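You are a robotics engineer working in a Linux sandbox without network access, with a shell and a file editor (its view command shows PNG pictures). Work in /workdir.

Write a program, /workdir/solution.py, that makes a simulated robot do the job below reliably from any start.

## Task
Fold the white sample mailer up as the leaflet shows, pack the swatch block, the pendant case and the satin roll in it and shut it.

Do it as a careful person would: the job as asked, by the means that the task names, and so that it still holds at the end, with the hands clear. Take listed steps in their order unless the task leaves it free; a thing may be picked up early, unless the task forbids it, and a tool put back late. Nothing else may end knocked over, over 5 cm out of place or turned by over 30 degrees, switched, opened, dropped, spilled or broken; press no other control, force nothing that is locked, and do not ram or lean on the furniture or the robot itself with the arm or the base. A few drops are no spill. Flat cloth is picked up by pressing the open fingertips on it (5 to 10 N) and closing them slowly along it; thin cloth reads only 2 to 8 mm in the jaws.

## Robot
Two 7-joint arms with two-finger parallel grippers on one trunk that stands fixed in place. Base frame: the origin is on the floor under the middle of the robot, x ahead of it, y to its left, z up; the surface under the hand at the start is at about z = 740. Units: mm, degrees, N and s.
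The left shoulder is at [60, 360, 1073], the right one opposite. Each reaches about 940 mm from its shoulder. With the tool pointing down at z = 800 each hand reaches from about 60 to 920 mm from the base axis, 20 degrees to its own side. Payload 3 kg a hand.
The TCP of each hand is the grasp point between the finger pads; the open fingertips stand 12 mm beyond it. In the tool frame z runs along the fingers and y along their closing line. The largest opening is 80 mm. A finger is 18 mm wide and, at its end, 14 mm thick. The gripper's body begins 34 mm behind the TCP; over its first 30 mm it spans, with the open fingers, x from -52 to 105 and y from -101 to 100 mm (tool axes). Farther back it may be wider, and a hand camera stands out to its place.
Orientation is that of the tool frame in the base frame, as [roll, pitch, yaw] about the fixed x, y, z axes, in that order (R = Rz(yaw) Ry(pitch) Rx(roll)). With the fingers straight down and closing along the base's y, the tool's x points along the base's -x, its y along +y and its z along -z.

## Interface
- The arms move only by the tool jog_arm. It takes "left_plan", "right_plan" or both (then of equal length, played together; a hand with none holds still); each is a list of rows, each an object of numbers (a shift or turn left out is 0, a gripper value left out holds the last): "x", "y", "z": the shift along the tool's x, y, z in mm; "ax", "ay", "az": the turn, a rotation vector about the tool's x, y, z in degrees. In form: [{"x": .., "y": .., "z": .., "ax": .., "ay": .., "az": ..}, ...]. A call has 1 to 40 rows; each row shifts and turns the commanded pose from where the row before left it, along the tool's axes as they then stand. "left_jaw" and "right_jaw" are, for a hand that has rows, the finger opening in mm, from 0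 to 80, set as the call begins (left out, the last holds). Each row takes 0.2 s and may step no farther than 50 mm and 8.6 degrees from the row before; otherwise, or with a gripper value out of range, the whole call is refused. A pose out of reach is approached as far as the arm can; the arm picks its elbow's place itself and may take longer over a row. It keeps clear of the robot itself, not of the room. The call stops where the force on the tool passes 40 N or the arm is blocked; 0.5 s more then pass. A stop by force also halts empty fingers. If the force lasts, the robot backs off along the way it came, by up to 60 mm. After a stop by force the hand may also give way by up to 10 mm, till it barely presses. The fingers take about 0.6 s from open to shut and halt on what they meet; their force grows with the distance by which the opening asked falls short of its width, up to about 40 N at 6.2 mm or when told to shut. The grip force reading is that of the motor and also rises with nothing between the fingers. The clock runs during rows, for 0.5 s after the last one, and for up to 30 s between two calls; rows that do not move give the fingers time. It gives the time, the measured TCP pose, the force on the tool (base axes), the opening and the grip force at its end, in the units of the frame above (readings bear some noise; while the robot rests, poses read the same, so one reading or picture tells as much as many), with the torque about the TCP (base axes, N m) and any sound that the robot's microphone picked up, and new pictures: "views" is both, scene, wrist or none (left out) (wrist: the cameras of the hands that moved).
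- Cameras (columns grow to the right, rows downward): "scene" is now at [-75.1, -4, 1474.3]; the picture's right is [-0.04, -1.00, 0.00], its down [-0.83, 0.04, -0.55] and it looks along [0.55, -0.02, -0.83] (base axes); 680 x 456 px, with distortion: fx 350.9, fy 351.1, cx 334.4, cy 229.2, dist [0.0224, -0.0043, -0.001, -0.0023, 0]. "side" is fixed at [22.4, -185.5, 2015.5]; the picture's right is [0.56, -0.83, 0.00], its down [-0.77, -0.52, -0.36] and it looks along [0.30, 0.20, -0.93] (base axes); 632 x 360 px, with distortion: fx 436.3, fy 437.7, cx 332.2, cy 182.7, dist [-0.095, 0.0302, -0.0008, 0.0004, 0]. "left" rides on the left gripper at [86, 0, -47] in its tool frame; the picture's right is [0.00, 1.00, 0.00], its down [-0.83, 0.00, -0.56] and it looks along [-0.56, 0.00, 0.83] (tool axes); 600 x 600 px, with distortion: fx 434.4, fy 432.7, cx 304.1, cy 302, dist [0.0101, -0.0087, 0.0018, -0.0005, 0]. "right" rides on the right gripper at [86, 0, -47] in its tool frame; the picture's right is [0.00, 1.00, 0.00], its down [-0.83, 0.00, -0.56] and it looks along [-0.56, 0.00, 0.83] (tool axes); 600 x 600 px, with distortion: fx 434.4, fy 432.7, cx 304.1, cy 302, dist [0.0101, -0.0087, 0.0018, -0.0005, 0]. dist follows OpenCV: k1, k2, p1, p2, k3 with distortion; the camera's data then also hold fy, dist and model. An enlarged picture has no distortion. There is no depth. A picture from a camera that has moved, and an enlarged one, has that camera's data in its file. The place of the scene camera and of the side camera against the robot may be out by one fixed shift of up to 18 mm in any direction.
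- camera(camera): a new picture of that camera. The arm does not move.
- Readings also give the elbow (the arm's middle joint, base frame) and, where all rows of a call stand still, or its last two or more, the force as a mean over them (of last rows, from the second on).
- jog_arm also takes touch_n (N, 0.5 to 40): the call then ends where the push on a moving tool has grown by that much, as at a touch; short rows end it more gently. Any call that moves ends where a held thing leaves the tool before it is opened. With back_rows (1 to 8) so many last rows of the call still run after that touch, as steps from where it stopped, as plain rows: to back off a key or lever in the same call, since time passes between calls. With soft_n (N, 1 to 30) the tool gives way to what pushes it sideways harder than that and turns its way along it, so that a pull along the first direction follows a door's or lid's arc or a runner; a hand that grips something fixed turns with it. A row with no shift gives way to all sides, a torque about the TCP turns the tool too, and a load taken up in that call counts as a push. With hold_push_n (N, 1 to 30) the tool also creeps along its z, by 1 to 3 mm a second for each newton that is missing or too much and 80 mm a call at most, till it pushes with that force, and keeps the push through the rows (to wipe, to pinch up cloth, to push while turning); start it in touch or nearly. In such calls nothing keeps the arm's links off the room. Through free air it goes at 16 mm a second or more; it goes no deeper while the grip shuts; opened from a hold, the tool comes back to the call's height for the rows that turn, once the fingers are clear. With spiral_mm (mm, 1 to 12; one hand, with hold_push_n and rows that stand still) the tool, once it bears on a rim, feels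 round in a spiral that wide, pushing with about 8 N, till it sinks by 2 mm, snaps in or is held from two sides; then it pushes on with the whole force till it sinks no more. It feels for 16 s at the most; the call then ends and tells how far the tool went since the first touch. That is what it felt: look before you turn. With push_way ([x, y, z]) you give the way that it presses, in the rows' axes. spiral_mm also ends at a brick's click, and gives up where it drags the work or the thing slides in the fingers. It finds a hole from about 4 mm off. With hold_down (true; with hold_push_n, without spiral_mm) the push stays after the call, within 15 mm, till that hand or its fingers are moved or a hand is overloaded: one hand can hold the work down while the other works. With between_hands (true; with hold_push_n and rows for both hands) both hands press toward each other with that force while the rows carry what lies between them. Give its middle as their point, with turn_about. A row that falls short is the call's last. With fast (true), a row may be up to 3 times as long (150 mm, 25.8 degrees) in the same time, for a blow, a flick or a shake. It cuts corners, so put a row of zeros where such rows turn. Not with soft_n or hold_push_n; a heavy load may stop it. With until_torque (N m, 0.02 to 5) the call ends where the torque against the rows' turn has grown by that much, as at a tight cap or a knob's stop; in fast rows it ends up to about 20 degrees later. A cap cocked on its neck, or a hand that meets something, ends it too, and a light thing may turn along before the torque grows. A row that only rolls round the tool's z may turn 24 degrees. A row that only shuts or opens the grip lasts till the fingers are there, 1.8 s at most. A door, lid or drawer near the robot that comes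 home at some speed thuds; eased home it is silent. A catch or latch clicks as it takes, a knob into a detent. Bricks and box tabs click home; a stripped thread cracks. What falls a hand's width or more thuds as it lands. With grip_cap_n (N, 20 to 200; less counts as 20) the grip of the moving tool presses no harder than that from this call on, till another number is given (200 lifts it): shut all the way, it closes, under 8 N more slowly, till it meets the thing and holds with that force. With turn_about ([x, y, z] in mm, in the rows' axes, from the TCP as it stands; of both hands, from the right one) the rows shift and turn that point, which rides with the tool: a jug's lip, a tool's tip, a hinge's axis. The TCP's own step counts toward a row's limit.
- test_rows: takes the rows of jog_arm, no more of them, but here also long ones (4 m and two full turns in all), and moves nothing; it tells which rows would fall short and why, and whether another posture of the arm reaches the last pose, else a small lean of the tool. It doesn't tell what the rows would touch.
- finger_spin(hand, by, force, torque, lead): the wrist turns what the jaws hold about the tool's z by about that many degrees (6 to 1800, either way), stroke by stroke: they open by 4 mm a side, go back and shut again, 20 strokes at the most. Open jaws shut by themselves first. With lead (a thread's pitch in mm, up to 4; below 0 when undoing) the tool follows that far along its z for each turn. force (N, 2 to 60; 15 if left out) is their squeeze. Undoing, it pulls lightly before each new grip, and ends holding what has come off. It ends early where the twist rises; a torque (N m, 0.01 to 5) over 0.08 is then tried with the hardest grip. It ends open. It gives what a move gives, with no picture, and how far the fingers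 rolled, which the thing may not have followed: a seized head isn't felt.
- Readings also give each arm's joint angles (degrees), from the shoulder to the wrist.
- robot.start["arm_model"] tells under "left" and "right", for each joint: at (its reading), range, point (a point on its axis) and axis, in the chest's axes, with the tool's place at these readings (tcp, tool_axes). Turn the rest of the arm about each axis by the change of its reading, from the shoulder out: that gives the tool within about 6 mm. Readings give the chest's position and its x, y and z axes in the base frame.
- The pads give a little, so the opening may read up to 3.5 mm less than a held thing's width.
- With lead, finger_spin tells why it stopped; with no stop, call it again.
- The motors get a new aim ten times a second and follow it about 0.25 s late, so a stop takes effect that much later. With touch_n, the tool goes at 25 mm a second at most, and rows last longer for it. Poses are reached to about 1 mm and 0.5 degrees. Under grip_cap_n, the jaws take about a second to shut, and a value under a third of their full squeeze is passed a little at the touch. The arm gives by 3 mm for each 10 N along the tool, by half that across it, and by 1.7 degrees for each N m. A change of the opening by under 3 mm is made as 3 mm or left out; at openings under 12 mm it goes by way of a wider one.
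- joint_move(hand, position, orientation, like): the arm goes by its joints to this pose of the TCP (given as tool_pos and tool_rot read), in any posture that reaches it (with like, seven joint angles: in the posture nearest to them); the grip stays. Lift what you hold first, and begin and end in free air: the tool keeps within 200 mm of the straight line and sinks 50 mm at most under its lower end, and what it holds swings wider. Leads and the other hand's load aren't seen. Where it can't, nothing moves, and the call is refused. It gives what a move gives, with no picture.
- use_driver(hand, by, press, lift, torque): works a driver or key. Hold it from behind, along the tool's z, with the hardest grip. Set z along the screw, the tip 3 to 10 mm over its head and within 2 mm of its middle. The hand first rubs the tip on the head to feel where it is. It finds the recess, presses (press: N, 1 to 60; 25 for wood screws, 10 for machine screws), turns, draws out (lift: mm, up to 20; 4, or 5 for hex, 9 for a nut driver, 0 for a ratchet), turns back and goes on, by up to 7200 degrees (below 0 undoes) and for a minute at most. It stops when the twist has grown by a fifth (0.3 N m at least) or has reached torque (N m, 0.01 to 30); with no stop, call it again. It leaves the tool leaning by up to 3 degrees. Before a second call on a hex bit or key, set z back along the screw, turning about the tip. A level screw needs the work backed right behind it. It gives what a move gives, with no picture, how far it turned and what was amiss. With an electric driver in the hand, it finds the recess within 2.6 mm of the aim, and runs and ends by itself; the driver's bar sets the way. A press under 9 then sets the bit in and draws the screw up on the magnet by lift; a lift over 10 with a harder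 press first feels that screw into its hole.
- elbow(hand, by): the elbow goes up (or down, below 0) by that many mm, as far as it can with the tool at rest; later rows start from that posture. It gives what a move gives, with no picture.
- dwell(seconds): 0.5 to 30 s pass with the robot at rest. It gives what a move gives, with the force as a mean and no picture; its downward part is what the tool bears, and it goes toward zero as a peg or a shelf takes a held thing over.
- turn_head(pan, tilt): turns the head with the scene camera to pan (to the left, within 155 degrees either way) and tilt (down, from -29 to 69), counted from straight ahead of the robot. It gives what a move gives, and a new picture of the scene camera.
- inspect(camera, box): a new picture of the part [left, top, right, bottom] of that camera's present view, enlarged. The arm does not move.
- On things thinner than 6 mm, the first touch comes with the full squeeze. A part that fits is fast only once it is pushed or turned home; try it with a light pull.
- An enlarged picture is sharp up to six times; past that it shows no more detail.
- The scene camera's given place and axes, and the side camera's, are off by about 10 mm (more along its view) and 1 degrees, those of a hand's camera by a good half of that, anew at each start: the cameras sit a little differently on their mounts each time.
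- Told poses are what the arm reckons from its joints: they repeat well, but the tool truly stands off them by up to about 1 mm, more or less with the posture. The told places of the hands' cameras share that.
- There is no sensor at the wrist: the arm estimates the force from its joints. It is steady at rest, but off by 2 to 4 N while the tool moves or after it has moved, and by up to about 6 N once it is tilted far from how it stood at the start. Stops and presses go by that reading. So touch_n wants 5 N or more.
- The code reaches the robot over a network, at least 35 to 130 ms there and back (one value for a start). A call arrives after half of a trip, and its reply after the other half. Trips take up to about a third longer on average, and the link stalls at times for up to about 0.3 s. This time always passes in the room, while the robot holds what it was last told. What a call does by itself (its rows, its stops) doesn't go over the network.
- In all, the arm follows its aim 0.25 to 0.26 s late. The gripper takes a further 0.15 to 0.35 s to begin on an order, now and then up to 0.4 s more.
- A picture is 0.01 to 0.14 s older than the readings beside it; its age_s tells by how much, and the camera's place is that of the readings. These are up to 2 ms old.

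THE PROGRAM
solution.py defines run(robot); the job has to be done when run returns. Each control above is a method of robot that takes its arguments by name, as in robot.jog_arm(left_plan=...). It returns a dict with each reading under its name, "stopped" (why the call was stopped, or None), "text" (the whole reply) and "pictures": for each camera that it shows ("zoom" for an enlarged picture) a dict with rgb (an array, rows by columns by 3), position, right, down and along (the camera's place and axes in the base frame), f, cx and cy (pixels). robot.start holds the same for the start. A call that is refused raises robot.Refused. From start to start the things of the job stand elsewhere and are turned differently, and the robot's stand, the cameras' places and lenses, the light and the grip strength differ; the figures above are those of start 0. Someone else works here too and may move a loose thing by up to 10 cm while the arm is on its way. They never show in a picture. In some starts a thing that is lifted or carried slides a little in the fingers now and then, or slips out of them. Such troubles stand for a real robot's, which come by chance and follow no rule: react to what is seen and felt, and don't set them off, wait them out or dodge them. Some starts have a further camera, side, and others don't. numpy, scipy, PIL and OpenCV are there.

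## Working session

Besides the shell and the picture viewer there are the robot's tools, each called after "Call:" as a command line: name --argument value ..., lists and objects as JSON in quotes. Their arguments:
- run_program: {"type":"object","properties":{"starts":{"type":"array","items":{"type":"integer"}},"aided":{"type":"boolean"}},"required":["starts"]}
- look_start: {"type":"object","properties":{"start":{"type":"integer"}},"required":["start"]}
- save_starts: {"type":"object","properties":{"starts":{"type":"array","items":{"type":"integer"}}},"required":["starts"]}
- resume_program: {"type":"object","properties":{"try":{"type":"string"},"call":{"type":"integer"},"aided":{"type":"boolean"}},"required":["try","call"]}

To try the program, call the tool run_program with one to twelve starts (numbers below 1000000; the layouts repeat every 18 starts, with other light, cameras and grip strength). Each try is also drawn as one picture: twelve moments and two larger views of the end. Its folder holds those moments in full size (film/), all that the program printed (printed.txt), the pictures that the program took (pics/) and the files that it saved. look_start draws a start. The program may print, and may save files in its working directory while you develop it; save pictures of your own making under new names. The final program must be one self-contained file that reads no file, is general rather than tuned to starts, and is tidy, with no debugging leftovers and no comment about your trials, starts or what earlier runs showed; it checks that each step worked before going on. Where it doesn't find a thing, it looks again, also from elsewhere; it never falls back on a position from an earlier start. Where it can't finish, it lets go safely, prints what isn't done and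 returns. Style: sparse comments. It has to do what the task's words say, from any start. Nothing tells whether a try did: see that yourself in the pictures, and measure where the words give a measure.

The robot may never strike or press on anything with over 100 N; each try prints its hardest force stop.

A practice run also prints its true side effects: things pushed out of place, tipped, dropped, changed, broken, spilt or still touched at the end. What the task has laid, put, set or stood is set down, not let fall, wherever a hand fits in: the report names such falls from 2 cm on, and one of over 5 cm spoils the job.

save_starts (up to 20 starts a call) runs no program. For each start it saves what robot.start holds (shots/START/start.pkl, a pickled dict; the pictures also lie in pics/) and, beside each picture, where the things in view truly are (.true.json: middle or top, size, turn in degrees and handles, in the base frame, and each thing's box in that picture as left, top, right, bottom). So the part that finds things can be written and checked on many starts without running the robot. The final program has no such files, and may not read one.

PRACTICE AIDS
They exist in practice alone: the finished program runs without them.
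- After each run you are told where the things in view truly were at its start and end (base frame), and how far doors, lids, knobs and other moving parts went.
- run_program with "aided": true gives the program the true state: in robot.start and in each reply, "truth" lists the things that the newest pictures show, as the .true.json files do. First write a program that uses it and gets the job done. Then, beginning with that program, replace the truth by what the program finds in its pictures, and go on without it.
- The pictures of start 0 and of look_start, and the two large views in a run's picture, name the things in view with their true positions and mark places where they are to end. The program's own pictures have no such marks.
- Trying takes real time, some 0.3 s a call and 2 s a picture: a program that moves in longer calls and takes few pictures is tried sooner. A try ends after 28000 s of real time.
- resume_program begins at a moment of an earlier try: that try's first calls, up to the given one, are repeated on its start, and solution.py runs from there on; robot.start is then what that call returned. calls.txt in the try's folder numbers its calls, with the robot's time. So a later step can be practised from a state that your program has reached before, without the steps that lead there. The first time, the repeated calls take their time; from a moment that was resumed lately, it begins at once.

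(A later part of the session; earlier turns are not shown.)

View /workdir/runs/149_start73/film.png

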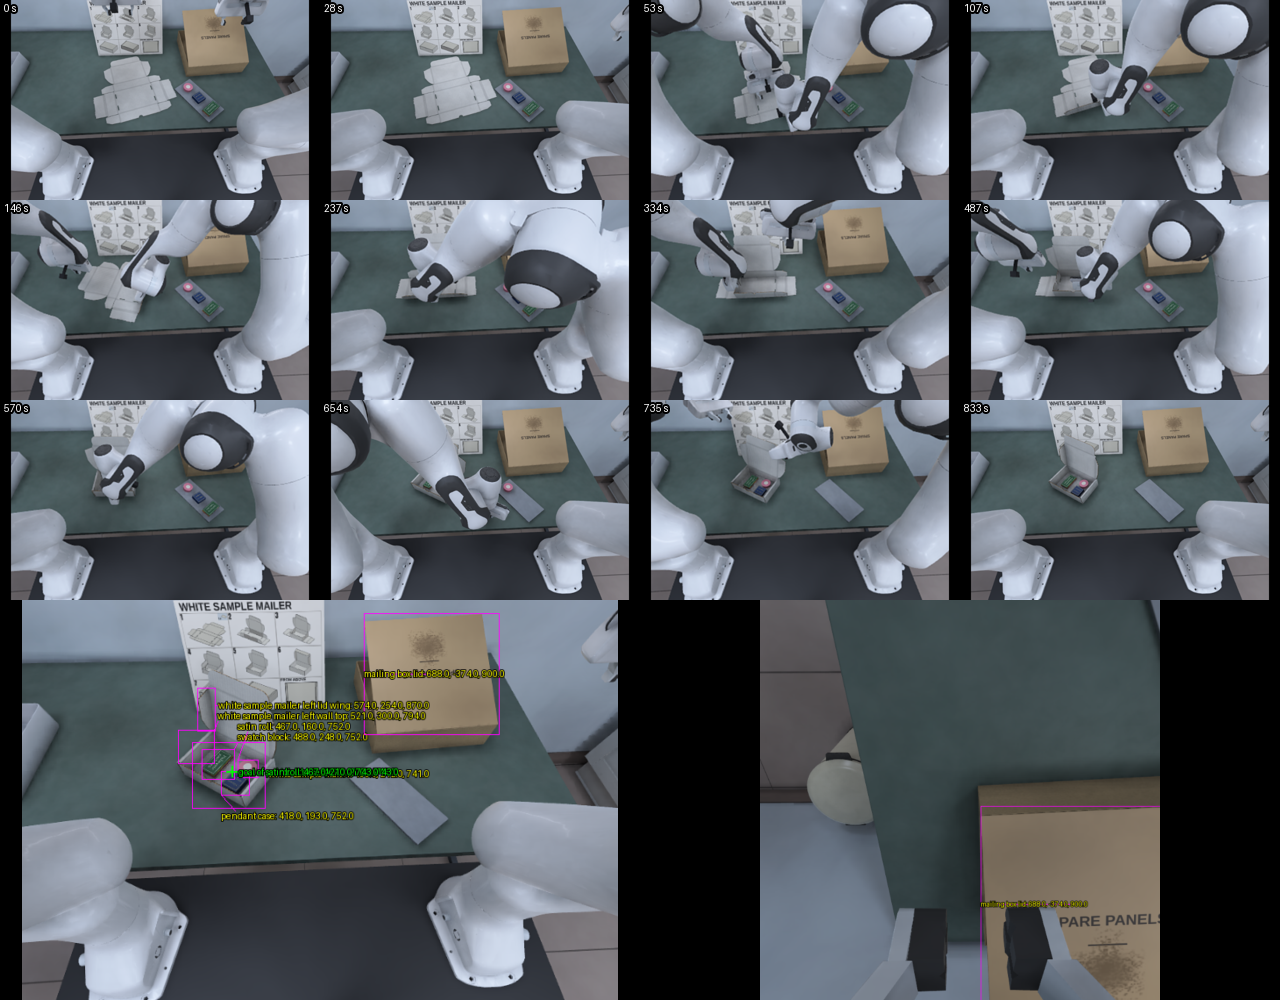

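```bash
cd /workdir/fin; ls; wc -l [a-h]_*.py; cat mk; cat e_rig.py
```

```text
a_geom.py
b_arm.py
c_see.py
d_item.py
df
e_rig.py
ed.py
f_fold.py
g_pack.py
h_job.py
lg
mk
sm
t1.py
t10.py
t11.py
t12.py
t13.py
t14.py
t15.py
t16.py
t17.py
t18.py
t19.py
t2.py
t20.py
t21.py
t22.py
t23.py
t24.py
t25.py
t26.py
t27.py
t28.py
t29.py
t3.py
t30.py
t31.py
t4.py
t5.py
t6.py
t7.py
t8.py
t9.py
tv.py
x1.py
x_common.py
z_dev.py
  263 a_geom.py
   88 b_arm.py
  299 c_see.py
  135 d_item.py
  232 e_rig.py
  485 f_fold.py
   89 g_pack.py
  453 h_job.py
 2044 total
#!/usr/bin/env python3
# mk final | mk [last=STEP] [run=DIR at=NAME[:k] first=STEP] [extra=file]
import sys,json,glob,pickle,py_compile
F='/workdir/fin/'; src=''.join(open(f).read() for f in sorted(glob.glob(F+'[a-h]_*.py')))
if sys.argv[1:]!=['final']:
    a=dict(x.split('=') for x in sys.argv[1:]); state=None; call=0; model=None
    if 'run' in a:
        name,_,k=a['at'].partition(':'); d=glob.glob('/workdir/runs/'+a['run']+'*')[0]
        L=[l.split(' ',2) for l in open(d+'/states.txt') if l.split(' ',2)[1]==name][int(k or 0)]
        call=int(L[0]); state=json.loads(L[2]); a.setdefault('first',name if 'extra' not in a else None); print('resume',d.split('/')[-1],call)
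        model=pickle.load(open('/workdir/shots/0/start.pkl','rb'))['arm_model']; model=json.loads(json.dumps(model,default=lambda x:x.tolist()))
    src+=open(F+'z_dev.py').read()+f"\nSTATE={state!r}\nCALL={call}\nMODEL={model!r}\nFIRST={a.get('first')!r}\nLAST={a.get('last')!r}\n"
    if 'extra' in a: src+=open(F+a['extra']).read()
open('/workdir/solution.py','w').write(src); py_compile.compile('/workdir/solution.py',doraise=True)
# ---------------------------------------------------------------- moving

def rotation_between(a, b):
    return Rotation.from_matrix(a[1].T @ b[1]).as_rotvec(degrees=True)


def row_between(a, b):
    values = np.r_[(b[0] - a[0]) @ a[1], rotation_between(a, b)].round(4)
    return dict(zip(('x', 'y', 'z', 'ax', 'ay', 'az'), values.tolist()))


def between(a, b, share):
    return (a[0] + share * (b[0] - a[0]),
            a[1] @ Rotation.from_rotvec(share * rotation_between(a, b), degrees=True).as_matrix())


def subdivide(paths, step, twist):
    """Cuts equally long lists of poses into short rows that keep in time with each other."""
    tracks = [[] for _ in paths]
    for legs in zip(*[zip(path, path[1:]) for path in paths]):
        size = max(max(math.dist(a[0], b[0]) / step, np.linalg.norm(rotation_between(a, b)) / twist) for a, b in legs)
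        count = max(1, math.ceil(size - 1e-6))
        for track, (a, b) in zip(tracks, legs):
            track += [between(a, b, k / count) for k in range(1, count + 1)]
    return tracks


class Hand:
    """One arm. A pose is the position and the orientation matrix of its TCP."""

    def __init__(self, rig, name):
        self.rig, self.name, self.side = rig, name, SIDE[name]
        self.arm = Arm(name, rig.now['arm_model'][name], rig.now['chest position'], rig.now['chest axes'])
        self.home = vec(380, -580 * self.side, SAFE + 60), down(180)
        self.aim, self.hold, self.asked_gap = self.pose, None, self.gap

    @property
    def pose(self):
        return (vec(*self.rig.now[self.name + '_tool_pos']),
                Rotation.from_euler('xyz', self.rig.now[self.name + '_tool_rot'], degrees=True).as_matrix())

    @property
    def gap(self):
        return self.rig.now[self.name + '_finger_gap']

    def tip(self, frame, tool_point=TIP):
        p, R = self.pose
        return frame.local(p + R @ tool_point)

    def reaches(self, *poses):
        return self.arm.posture(poses)[0] > 4

    def go(self, *poses, **options):
        return self.rig.move({self: poses}, **options)

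    def slide(self, shift, rows, **options):
        p, R = self.aim
        return self.go(*[(p + shift * k / rows, R) for k in range(1, rows + 1)], **options)

    def stay(self, rows, **options):
        return self.go(*[self.aim] * rows, **options)

    def jaws(self, gap, cap=200):
        """Sets the opening and waits till the fingers rest."""
        self.stay(4, jaw=gap, grip_cap_n=cap)
        before = gap
        for _ in range(4):
            if abs(self.gap - before) < .7:
                break
            before = self.gap
            self.stay(1)
        return self.gap

    def feel(self, pose, outward=W):
        """Brings the fingertip up against something hard near the pose; tells how much farther out that lies."""
        p, R = pose
        self.go((p + 7 * outward, R))
        for depth in (3, 6, 9):
            self.go((p - depth * outward, R), step=3)
            found = (self.pose[0] - p) @ outward
            if found + depth > 1.6:
                return found
        raise Trouble('the fingertip meets nothing')

    def feel_edge(self, box, pose, outward):
        """Feels for an edge of the mailer, and corrects the mailer's place by it."""
        outward = box.R @ outward
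        box.centre = box.centre + self.feel(pose, outward) * outward

    def keep_pressing(self, force, way=-W, rows=7):
        self.stay(rows, hold_push_n=force, hold_down=True, push_way=(unit(way) @ self.aim[1]).tolist())
        self.hold = force, way

    def pin(self, pose, force, drag=np.zeros(3)):
        """Pins the card to the table, and keeps pressing while the other hand works."""
        self.go(raised(pose, 10))
        self.go(raised(pose, 2), step=4)
        self.keep_pressing(force, drag - W - .33 * unit((pose[0] - self.arm.shoulder) * (1, 1, 0)))

    def lift(self, by, step=15):
        """Rises off something that it may have been pressing on, and takes its bearings anew."""
        self.aim = self.pose
        goal = raised(self.aim, by)
        if self.go(goal, step=step, slack=40, jolts=True):
            self.go(goal, step=step, slack=40)
        self.aim = self.pose

    def travel(self, pose, then=()):
        """Goes to the pose from above, in a posture that also suits the poses to come."""
        if self.aim[0][2] < SAFE - 5:
            self.go(raised(self.aim, SAFE - self.aim[0][2]), step=45, slack=60)
        high = raised(pose, max(0, SAFE - pose[0][2]))
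        roomy = vec(450, -250 * self.side, high[0][2]), high[1]
        for share in (0, .25, .5, .75):
            via = between(high, roomy, share)
            if self.swing_to(via, self.arm.posture([via, pose, *then])[1]):
                if math.dist(self.aim[0], pose[0]) > 1:
                    self.go(high, pose, step=45)
                return
        raise OutOfReach(f'the {self.name} arm finds no way')

    def swing_to(self, pose, posture):
        angles = Rotation.from_matrix(pose[1]).as_euler('xyz', degrees=True)
        try:
            stop = self.rig.call('joint_move', hand=self.name, position=pose[0].tolist(),
                                 orientation=angles.tolist(), like=np.degrees(posture).tolist())['stopped']
        except Trouble:
            return False
        self.aim = pose if not stop and math.dist(self.pose[0], pose[0]) < 4 else self.pose
        if stop:
            raise Trouble(stop)
        return True

    def park(self):
        if math.dist(self.aim[0], self.home[0]) > 10:
            self.travel(self.home)

    def view_from(self, frame, target, bearing=None, tilt=15, distance=430, swing=0):
        """A picture of the target from about that bearing, or from nearer to the arm's own side."""
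        own = frame.bearing(self.arm.shoulder)
        wanted = own if bearing is None else bearing
        for share, flatter, scale in ((0, 0, 1), (0, 10, 1), (.3, 10, .95), (.5, 15, .9), (.5, -10, 1), (1, 20, .85)):
            heading, slope = wanted + share * wrap(own - wanted), tilt + flatter
            level = vec(cos(heading), sin(heading), 0)
            S = turn(level, swing * (1 - share))
            eye = target + scale * distance * S @ (sin(slope) * level + cos(slope) * W)
            pose = frame.pose(eye, S @ leaning(heading, slope - 27), CAMERA)
            if self.reaches(pose, raised(pose, max(0, SAFE - pose[0][2]))):
                try:
                    self.travel(pose)
                    return self.rig.view(self.name)
                except OutOfReach:
                    pass
        raise OutOfReach(f'the {self.name} camera cannot be brought to look')


class Rig:
    """The robot, its newest readings, and the corrections found for its cameras."""

    def __init__(self, robot):
        self.robot, self.now, self.clicks = robot, robot.start, 0
        self.left, self.right = self.hands = [Hand(self, name) for name in HANDS]
        self.corrections, self.casts = {}, {}

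    def call(self, name, **arguments):
        try:
            reply = getattr(self.robot, name)(**arguments)
        except self.robot.Refused as refusal:
            raise Trouble(f'{name} was refused: {refusal}') from None
        if 'left_tool_pos' in reply:
            self.now = reply
        self.clicks += str(reply.get('heard')).count('click')
        return reply

    def move(self, paths, step=30, twist=7, jaw=None, carrying=False, jolts=False, slack=15, **options):
        """Takes hands together along their lists of poses. True if a touch ended the move."""
        tracks = subdivide([[hand.aim, *path] for hand, path in paths.items()], step, twist)
        pressing, done, renewals = 'hold_push_n' in options, 0, 0
        for hand in paths:
            hand.hold = None
        while done < len(tracks[0]):
            for hand, track in zip(paths, tracks):
                poses = [hand.aim] + track[done:done + 40]
                options[hand.name + '_plan'] = [row_between(a, b) for a, b in zip(poses, poses[1:])]
                if jaw is not None:
                    options[hand.name + '_jaw'] = hand.asked_gap = float(jaw)
            stop = self.call('jog_arm', **options)['stopped']
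            short = 0
            for hand, track in zip(paths, tracks):
                goal = track[done:done + 40][-1]
                miss = math.dist(hand.pose[0], goal[0])
                hand.aim, short = hand.pose if stop or pressing or miss > 8 else goal, max(short, miss)
            if not stop:
                if short > slack and not pressing:
                    raise OutOfReach('a place is out of reach')
                done += 40
                continue
            overload, row = 'passed its limit' in stop, re.search(r'row (\d+)', stop)
            holder = next((hand for hand in self.hands if hand.hold and overload), None)
            jolted = holder and f'{holder.name} hand' in stop and renewals < 3
            if holder:
                # An overload of either hand ends a hold.
                holder.aim, renewals = holder.pose, renewals + 1
                holder.keep_pressing(*holder.hold)
            if row and (jolted or 'held thing left' in stop and not carrying):
                done += int(row[1]) - 1
            elif 'as much as was asked' in stop or overload and jolts:
                return True
            else:
                raise Trouble(stop)
        return False

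    def park(self):
        for hand in self.hands:
            hand.park()

    def view(self, camera):
        """A new picture, white-balanced and with the robot's own parts masked."""
        picture = self.call('camera', camera=camera)['pictures'][camera]
        view = View(picture, self.corrections.get(camera, np.zeros(6)))
        for hand in self.hands:
            (p, R), boxes = hand.pose, hand_boxes(hand.gap)
            for box in boxes[:4] if hand.name == camera else boxes:
                view.hide_hull(p + box @ R.T)
            if hand.name != camera:
                view.hide_spheres(*hand.arm.spheres(np.radians(self.now[hand.name + '_joint angles'])))
        if camera not in self.casts:
            self.casts[camera] = view.colour_cast()
        view.balance(self.casts[camera])
        return view
```

```bash
cd /workdir/fin; cat h_job.py
```

```text
# ---------------------------------------------------------------- the job

class Job:
    def __init__(self, robot):
        self.rig = Rig(robot)
        self.left, self.right = self.rig.hands
        self.box, self.spots, self.carton, self.leaflet, self.depth, self.place = None, {}, None, None, None, None

    def steps(self):
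        return [('find the blank and the samples', self.survey),
                ('fold the front wall up', self.raise_front),
                ('fold the back wall up', self.raise_back),
                ('fold the ears in and lock the right side', self.lock_right),
                ('lock the left side', self.lock_left),
                ('pack the samples', self.pack_all),
                ('fold the wings of the lid', self.bend_wings),
                ('shut the lid', self.shut)]

    def attempt(self, action):
        try:
            action()
            self.rig.park()
        except Trouble as trouble:
            print('Backing out:', trouble)
            self.back_out()

    def persist(self, action, check):
        """Repeats the action till the check after it is passed."""
        for _ in range(3):
            self.attempt(action)
            passed = check()
            self.rig.park()
            if passed:
                return
        raise Trouble('it did not work in several tries')

    def back_out(self):
        """Lets go of whatever the hands hold or press, and draws them out."""
        for hand in self.rig.hands:
            try:
                hand.aim = hand.pose
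                if hand.aim[0][2] < SAFE - 50:
                    if hand.asked_gap + 1 < hand.gap < 64:
                        hand.jaws(hand.gap + 16)
                    hand.slide(-40 * hand.aim[1][:, 2], 4)
            except Trouble as trouble:
                print('While letting go:', trouble)
        for hand in sorted(self.rig.hands, key=lambda hand: -hand.aim[0][2]) * 2:
            try:
                hand.park()
            except Trouble as trouble:
                print('While parking:', trouble)

    # Looking

    def assume(self, names, angle):
        self.box = self.box.folded(dict.fromkeys(names, angle))

    def look(self, unknown=(), loose=(), hand=None, target=(0, 0, 0), least=.4, **place):
        """Measures the mailer's place and the named creases with a hand's camera."""
        hand, unknown = hand or self.left, dict(unknown)
        for swing in (0, 0, 20, -20):
            try:
                view = hand.view_from(self.box, target, swing=swing, **place)
            except Trouble:
                place = {}
                continue
            box, fit = fit_mailer(view, self.box, unknown, loose)
            if fit < .6:
                box, fit = max((box, fit), fit_mailer(view, self.box, unknown, loose, 130, 32), key=lambda f: f[1])
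            if fit > least:
                shift, self.box = math.dist(box.centre, self.box.centre), box
                if shift < 50:
                    return view
        raise Trouble('the mailer cannot be made out')

    def look_at_side(self, hand, unknown=(), loose=()):
        target, bearing = (60 * hand.side, 0, 0), 90 - 90 * hand.side
        return self.look(unknown, loose, hand, target, bearing=bearing, tilt=25, distance=380)

    def confirm(self):
        """Checks with the head camera that the mailer has not been moved since the last look."""
        view = self.rig.view('scene')
        box = search_mailer(view, self.box, 110, 5, range(-20, 21, 5))
        there, here = (support(view, place, window=3)[0] for place in (box, self.box))
        if math.dist(box.centre, self.box.centre) > 12 and there > 1.2 * here:
            raise Trouble('the mailer has been moved')

    def survey(self):
        self.rig.park()
        pan, tilt = self.rig.now['head pan, tilt']
        for turned in (0, 15, -15):
            if turned:
                self.rig.call('turn_head', pan=pan + turned, tilt=tilt)
            view = self.rig.view('scene')
            rough = search_mailer(view, Mailer((450, 130), -90), 260, 12, range(-180, 180, 5))
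            blank, fit = fit_mailer(view, rough, {})
            if fit > .22 and self.calibrate(blank):
                break
        else:
            raise Trouble('the blank is not to be seen')
        view = self.rig.view('scene')
        self.carton, self.leaflet = carton_bounds(view), KDTree(leaflet_bounds(view, self.box))
        for sample in SAMPLES:
            self.find(sample)
        x = self.box.centre[0]
        self.depth = np.clip(460, x - 15, x + 105)

    def calibrate(self, blank):
        """The flat blank, seen from several sides, tells how each camera sits."""
        views, self.rig.corrections = [], {}
        for hand, places in ((self.right, ((0, 20, 25), (70, 20, -25))), (self.left, ((-80, 15, -25), (80, 15, 25)))):
            for offset, tilt, swing in places:
                bearing = blank.bearing(hand.arm.shoulder) + offset
                view = hand.view_from(blank, (0, 80, 0), bearing, tilt, swing=swing)
                if not views:
                    blank = fit_mailer(view, blank, {}, reach=80)[0]
                views.append((hand.name, view))
            hand.park()
        blank, corrections = calibrate(views, blank)
        scene = self.rig.view('scene')
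        seen = fit_mailer(scene, blank, {}, reach=80)[0]
        if min(quality(view, blank) for _, view in views) < .6:
            return False
        self.box, self.rig.corrections = blank, corrections | {'scene': align(scene, seen, blank)}
        return True

    def find(self, sample):
        """Finds a sample roughly: with the head camera, or else from above with a hand's."""
        self.rig.park()
        spot = spot_by_colour(self.rig.view('scene'), sample, TABLE + 24)
        left, right = self.rig.hands
        for hand, x, y in ((right, 450, -230), (left, 450, 200), (right, 620, -100), (right, 300, -100)):
            if spot is None:
                spot = spot_by_colour(hand.view_from(Frame((x, y), 0), (0, 0, 0)), sample, TABLE + 24)
                hand.park()
        if spot is None:
            raise Trouble(f'the {sample.name} is not to be seen')
        self.spots[sample] = spot

    # Folding

    def station(self, width, reach, most_turn, room):
        """A y and yaw for the mailer: in the right arm's reach, beside the samples, with room (u, v) to the carton."""
        def cost(place):
            u, v, _ = Frame((self.depth, place[0]), place[1]).local(self.carton).T
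            return 20 * max(0, np.minimum(room[0] - u, room[1] - v).max()) + place[0] - 4 * place[1]

        x, y, _ = self.right.arm.shoulder
        farthest = y + math.sqrt(reach ** 2 - (self.depth - x) ** 2)
        nearest = min(farthest, max(200, *[spot.centre[1] + 75 + width for spot in self.spots.values()]))
        return min(((y, yaw) for y in np.linspace(nearest, farthest, 12) for yaw in range(-90, -91 - most_turn, -5)),
                   key=cost)

    def drawn_back(self, centre, yaw):
        """That place for the mailer, or one nearer to the robot where it is clear of the leaflet."""
        for shift in range(0, 81, 4):
            box = self.box.moved(centre - shift * U, yaw)
            if self.leaflet.query(box.place(EDGE_PANEL, EDGE_POINT))[0].min() > 24:
                break
        return box

    def carry(self, y, yaw, unknown=(), loose=(), target=(0, 0, 0)):
        """Moves the mailer by its front wall to where both hands can do the next step."""
        goal = self.drawn_back(vec(self.depth, y, TABLE), yaw)

        def action():
            hand, start = self.right, self.box
            slant = np.clip((90 - start.folds['front']) / 13, 0, 1)
            handle, R = vec(30, -71.5 - 5.5 * slant, 0), down(0, 0, -6 * slant)
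            begin, end = start.point(handle), goal.point(handle)
            # While it lies flat, the blank is first drawn away from the samples, to have room to turn.
            clear = vec(begin[0], max(begin[1] + 70, end[1] + 60), TABLE) if start.folds['back'] < 30 else begin
            frames = [Frame(clear + t * (end - clear), start.yaw + t * wrap(yaw - start.yaw))
                      for t in np.linspace(0, 1, 13)]
            way = [self.drawn_back(frame.point(-handle), frame.yaw).pose(handle + 33.5 * W, R) for frame in frames]
            grip = start.pose(handle + (0, 0, 32), R)
            hand.jaws(50)
            hand.travel(raised(grip, 66), way[::6])
            hand.go(raised(grip, 30))
            if hand.go(grip, step=5, touch_n=10) or not 1.5 < hand.jaws(0, cap=20) < 5:
                raise Trouble('the front wall is not between the fingers')
            try:
                hand.go(*way, raised(way[-1], -1.5), step=15, twist=3, carrying=True)
            finally:
                spin = hand.pose[1] @ grip[1].T
                self.box = start.moved(hand.pose[0] + spin @ (start.centre - grip[0]),
                                       start.yaw + math.degrees(math.atan2(spin[1, 0], spin[0, 0])))
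            hand.jaws(30)
            hand.lift(56, step=30)

        def arrived():
            return math.dist(self.box.centre, goal.centre) < 30 and abs(wrap(self.box.yaw - yaw)) < 6

        def check():
            self.look(unknown, loose, target=target)
            return arrived()

        if not arrived():
            self.persist(action, check)

    def raise_front(self):
        def action():
            pin_for_front(self.left, self.right, self.box)
            self.confirm()
            fold_front(self.left, self.right, self.box)
            self.assume(['front'], 77)

        def check():
            self.look({'front': (0, 110)}, target=(0, 80, 0))
            return self.box.folds['front'] > 65

        self.persist(action, check)

    def raise_back(self):
        def action():
            pin_for_back(self.right, self.box)
            self.confirm()
            fold_back(self.left, self.right, self.box)
            self.assume(['back'], 66)

        def check():
            self.look({'back': (0, 100), 'lid': (-20, 25)}, ['front', 'tuck'])
            return self.box.folds['back'] > 56

        self.carry(np.clip(self.box.centre[1] + 5, 100, 260), -15, loose=['front'], target=(0, 80, 0))
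        self.persist(action, check)

    def tuck_ears(self, hand, unknown, loose):
        back, front = EARS[hand.name]
        for _ in range(3):
            todo = [path(hand.side, self.box) for ear, path in ((back, back_ear_path), (front, front_ear_path))
                    if self.box.folds[ear] < 79]
            if not todo:
                return
            fold_ears(hand, todo)
            self.assume([back, front], 89)
            self.look_at_side(hand, unknown | {back: (0, 130), front: (0, 130)}, loose)
        raise Trouble(f'the {hand.name} ears do not stay in')

    def lock(self, hand, prepare, let_go):
        """Rolls a side over, unless it stands already, and presses its two tabs home."""
        outer, clicks, seated = hand.name + ' outer', self.rig.clicks + 2, False

        def action():
            nonlocal seated
            standing = self.box.folds[outer] > 70
            if not standing:
                prepare()
            try:
                (straddle_side if standing else roll_side)(hand, self.box)
                self.assume(WALLS[hand.name] + EARS['left'] + EARS['right'] + ['front', 'back'], 89)
                self.assume(['lid'], -18)
                seat_side(hand, self.box, clicks)
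                seated = True
            finally:
                release_side(hand)
                if not standing:
                    let_go()

        def check():
            if seated:
                self.look_at_side(hand, {'lid': (-45, 10)}, ['tuck'])
            else:
                unknown = {'back': (50, 92), 'front': (55, 92), 'lid': (-45, 10), outer: (0, 92)}
                view = self.look_at_side(hand, unknown, ['tuck'])
                self.box = fit_side(view, self.box, hand.name)
            return seated

        self.persist(action, check)

    def lock_right(self):
        left, right = self.rig.hands

        def prepare():
            flat = self.box.folds['right outer'] < 20
            if flat:
                pin_side(right, self.box)
            self.look_at_side(left, dict.fromkeys(EARS['left'], (0, 130)), ['back', 'front', 'lid', 'tuck'])
            if flat and math.dist(right.tip(self.box), (135, 0, 3)) > 20:
                raise Trouble('the mailer has been moved')
            self.tuck_ears(left, {'front': (55, 90), 'back': (40, 90)}, ['lid', 'tuck'])
            pin_ears(left, self.box)
            if flat:
                unpin_side(right, self.box)
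            self.box = self.box.folded({'front': 90, 'back': 90, 'lid': -33} | dict.fromkeys(EARS['left'], 102))
            ears = dict.fromkeys(EARS['right'] if flat else (), (0, 130))
            self.look_at_side(right, {'front': (55, 92), 'back': (50, 92), 'lid': (-45, 10)} | ears, ['tuck'])
            if min(self.box.folds['front'], self.box.folds['back']) < 80:
                raise Trouble('the front and back walls are not held upright')
            self.assume(['front', 'back'], 90)
            self.tuck_ears(right, {}, ['lid', 'tuck'])

        self.carry(*self.station(275, 800, 10, (355, 262)), {'back': (45, 80)}, ['front', 'lid', 'tuck'])
        self.lock(right, prepare, lambda: unpin_ears(left, self.box))

    def lock_left(self):
        left, right = self.rig.hands

        def prepare():
            clamp_side(right, self.box)
            ears = EARS['left'] if self.box.folds['left outer'] < 20 else ()
            self.look_at_side(left, dict.fromkeys(ears, (0, 130)), ['lid', 'tuck'])
            self.tuck_ears(left, {}, ['lid', 'tuck'])

        self.lock(left, prepare, lambda: release_side(right))

    # Packing

    def keep_station(self):
        self.carry(*self.place, {'lid': (-45, 20)}, ['tuck'])

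    def room(self, grip):
        """How near the open hand comes to anything else. The carton's bounds are only rough."""
        grasp = grip.on(self.spots[grip.sample])
        around = [other.top_at(spot) for other, spot in self.spots.items() if other is not grip.sample]
        around = np.vstack([self.box.place(EDGE_PANEL, EDGE_POINT), *around])
        return min(clearance(grasp, grip.gap, around), clearance(grasp, grip.gap, self.carton) / 4, 8)

    def plan_grip(self, sample):
        """The plainest grip that reaches the sample and its berth, with room for the fingers."""
        def cost(grip):
            awkward = (abs(wrap(grip.heading - self.box.yaw + 90)) + 150 * (grip.hand is self.left) + 4 * grip.lean
                       + 8 * abs(grip.shift) + 12 * abs(grip.aside) + 240 * (grip.gap < sample.width + 16))
            return awkward - 250 * math.sqrt(self.room(grip))

        spot = self.spots[sample]
        headings = (spot.yaw if sample.symmetry else self.box.yaw) + np.arange(0, 360, sample.symmetry or 30)
        grips = [min((Grip(sample, hand, heading, *hold, *opening) for opening in OPENINGS), key=cost)
                 for hand in self.rig.hands for heading in headings for hold in sample.holds]
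        for grip in sorted(grips, key=cost):
            if grip.hand.reaches(grip.on(spot, 160), grip.on(spot, 80), grip.on(spot), *grip.way(spot, self.box)):
                return grip
        raise Trouble(f'the {sample.name} is out of reach')

    def sight(self, view):
        """Notes where the samples in view lie, and tells which these are."""
        rough = {sample: spot_by_colour(view, sample, TABLE + 24) for sample in SAMPLES}
        seen = {sample: spot_by_marking(view, sample, spot) for sample, spot in rough.items() if spot}
        self.spots |= seen
        return list(seen)

    def approach(self, sample):
        """Hovers over the sample till two looks agree on where it lies and on the room round it."""
        self.find(sample)
        for _ in range(4):
            grip, spot = self.plan_grip(sample), self.spots[sample]
            hand, room = grip.hand, self.room(grip)
            self.rig.hands[hand is self.left].park()
            hand.jaws(80)
            hand.travel(grip.on(spot, 160), [grip.on(spot), *grip.way(spot, self.box)])
            for back, tolerance in ((100, 40), (None, 8)):
                if sample not in self.sight(self.rig.view(hand.name)):
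                    self.find(sample)
                    break
                before, spot = spot, self.spots[sample]
                if math.dist(spot.centre, before.centre) > tolerance or self.room(grip) < min(room, 6) - 2:
                    break
                if back is None:
                    return grip, spot
                hand.go(grip.on(spot, back), step=45)
        raise Trouble(f'the {sample.name} cannot be made out')

    def pack(self, sample):
        grip, spot = self.approach(sample)
        pick(grip, spot)
        way = grip.way(spot, self.box)
        try:
            grip.hand.go(*way[:-4], carrying=True)
            self.confirm()
            grip.hand.go(*way[-4:], carrying=True)
            set_down(grip, self.box)
        except Trouble:
            put_back(grip, spot, way)
            raise

    def unpacked(self):
        """The samples that are not yet packed, and with them those that may be in their way."""
        seen = self.sight(self.look({'lid': (-45, 10)}, ['tuck']))
        self.rig.park()
        packed = [sample for sample in seen if lies_packed(sample, self.spots[sample], self.box)]
        if len(packed) < len(SAMPLES):
            packed = [sample for sample in packed
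                      if math.dist(self.box.local(self.spots[sample].centre)[:2], sample.berth) < 13]
        return [sample for sample in SAMPLES if sample not in packed]

    def pack_all(self):
        """Takes the samples in their order, but leaves one for later after two tries."""
        self.place = self.station(180, 722, 30, (460, 255))
        tries, todo = dict.fromkeys(SAMPLES, 0), SAMPLES
        while todo:
            sample = min(todo, key=lambda sample: tries[sample] // 2)
            if tries[sample] == 4:
                raise Trouble(f'the {sample.name} cannot be packed')
            tries[sample] += 1
            self.keep_station()
            self.attempt(lambda: self.pack(sample))
            todo = self.unpacked()

    # Shutting

    def bend_wings(self):
        def action():
            self.keep_station()
            for hand, holder in (self.rig.hands, self.rig.hands[::-1]):
                wing = hand.name + ' wing'
                if self.box.folds[wing] <= 84:
                    way_out = hold_lid(holder, self.box)
                    fold_wing(hand, self.box)
                    self.assume([wing], 95)
                    holder.jaws(40)
                    holder.go(way_out)

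        def check():
            self.look({'lid': (-45, 20)} | dict.fromkeys(WINGS, (0, 130)), ['tuck'])
            return min(self.box.folds[wing] for wing in WINGS) > 84

        self.persist(action, check)

    def shut(self):
        def action():
            if lid_lean(self.box) < 10:
                self.keep_station()
            pin_box(self.right, self.box)
            if self.box.folds['tuck'] < 18:
                bend_tuck(self.left, self.box)
                self.box = self.box.folded({'lid': 90 - self.box.folds['back'], 'tuck': 27})
            shut_lid(self.left, self.box)
            unpin_box(self.right, self.box)
            self.assume(['lid', 'tuck'], 90)

        def check():
            view = self.look({'lid': (-30, 90), 'tuck': (0, 100)}, least=.44, bearing=180, tilt=45, distance=380)
            # An open box has the same rim as a shut one, but its samples show.
            if any(math.dist(self.spots[sample].centre, self.box.centre) < 110 for sample in self.sight(view)):
                self.box = self.box.folded({'lid': 10, 'tuck': 40})
                self.look({'lid': (-30, 75), 'tuck': (0, 100)}, bearing=210, tilt=30)
            return self.box.folds['lid'] > 84

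        self.persist(action, check)


def run(robot):
    job = Job(robot)
    steps = job.steps()
    for index, (_, step) in enumerate(steps):
        try:
            step()
        except Trouble as trouble:
            job.back_out()
            print(f'Stopped: {trouble}. Not done: ' + '; '.join(name for name, _ in steps[index:]) + '.')
            return
    print('The mailer is folded, packed and shut.')
```

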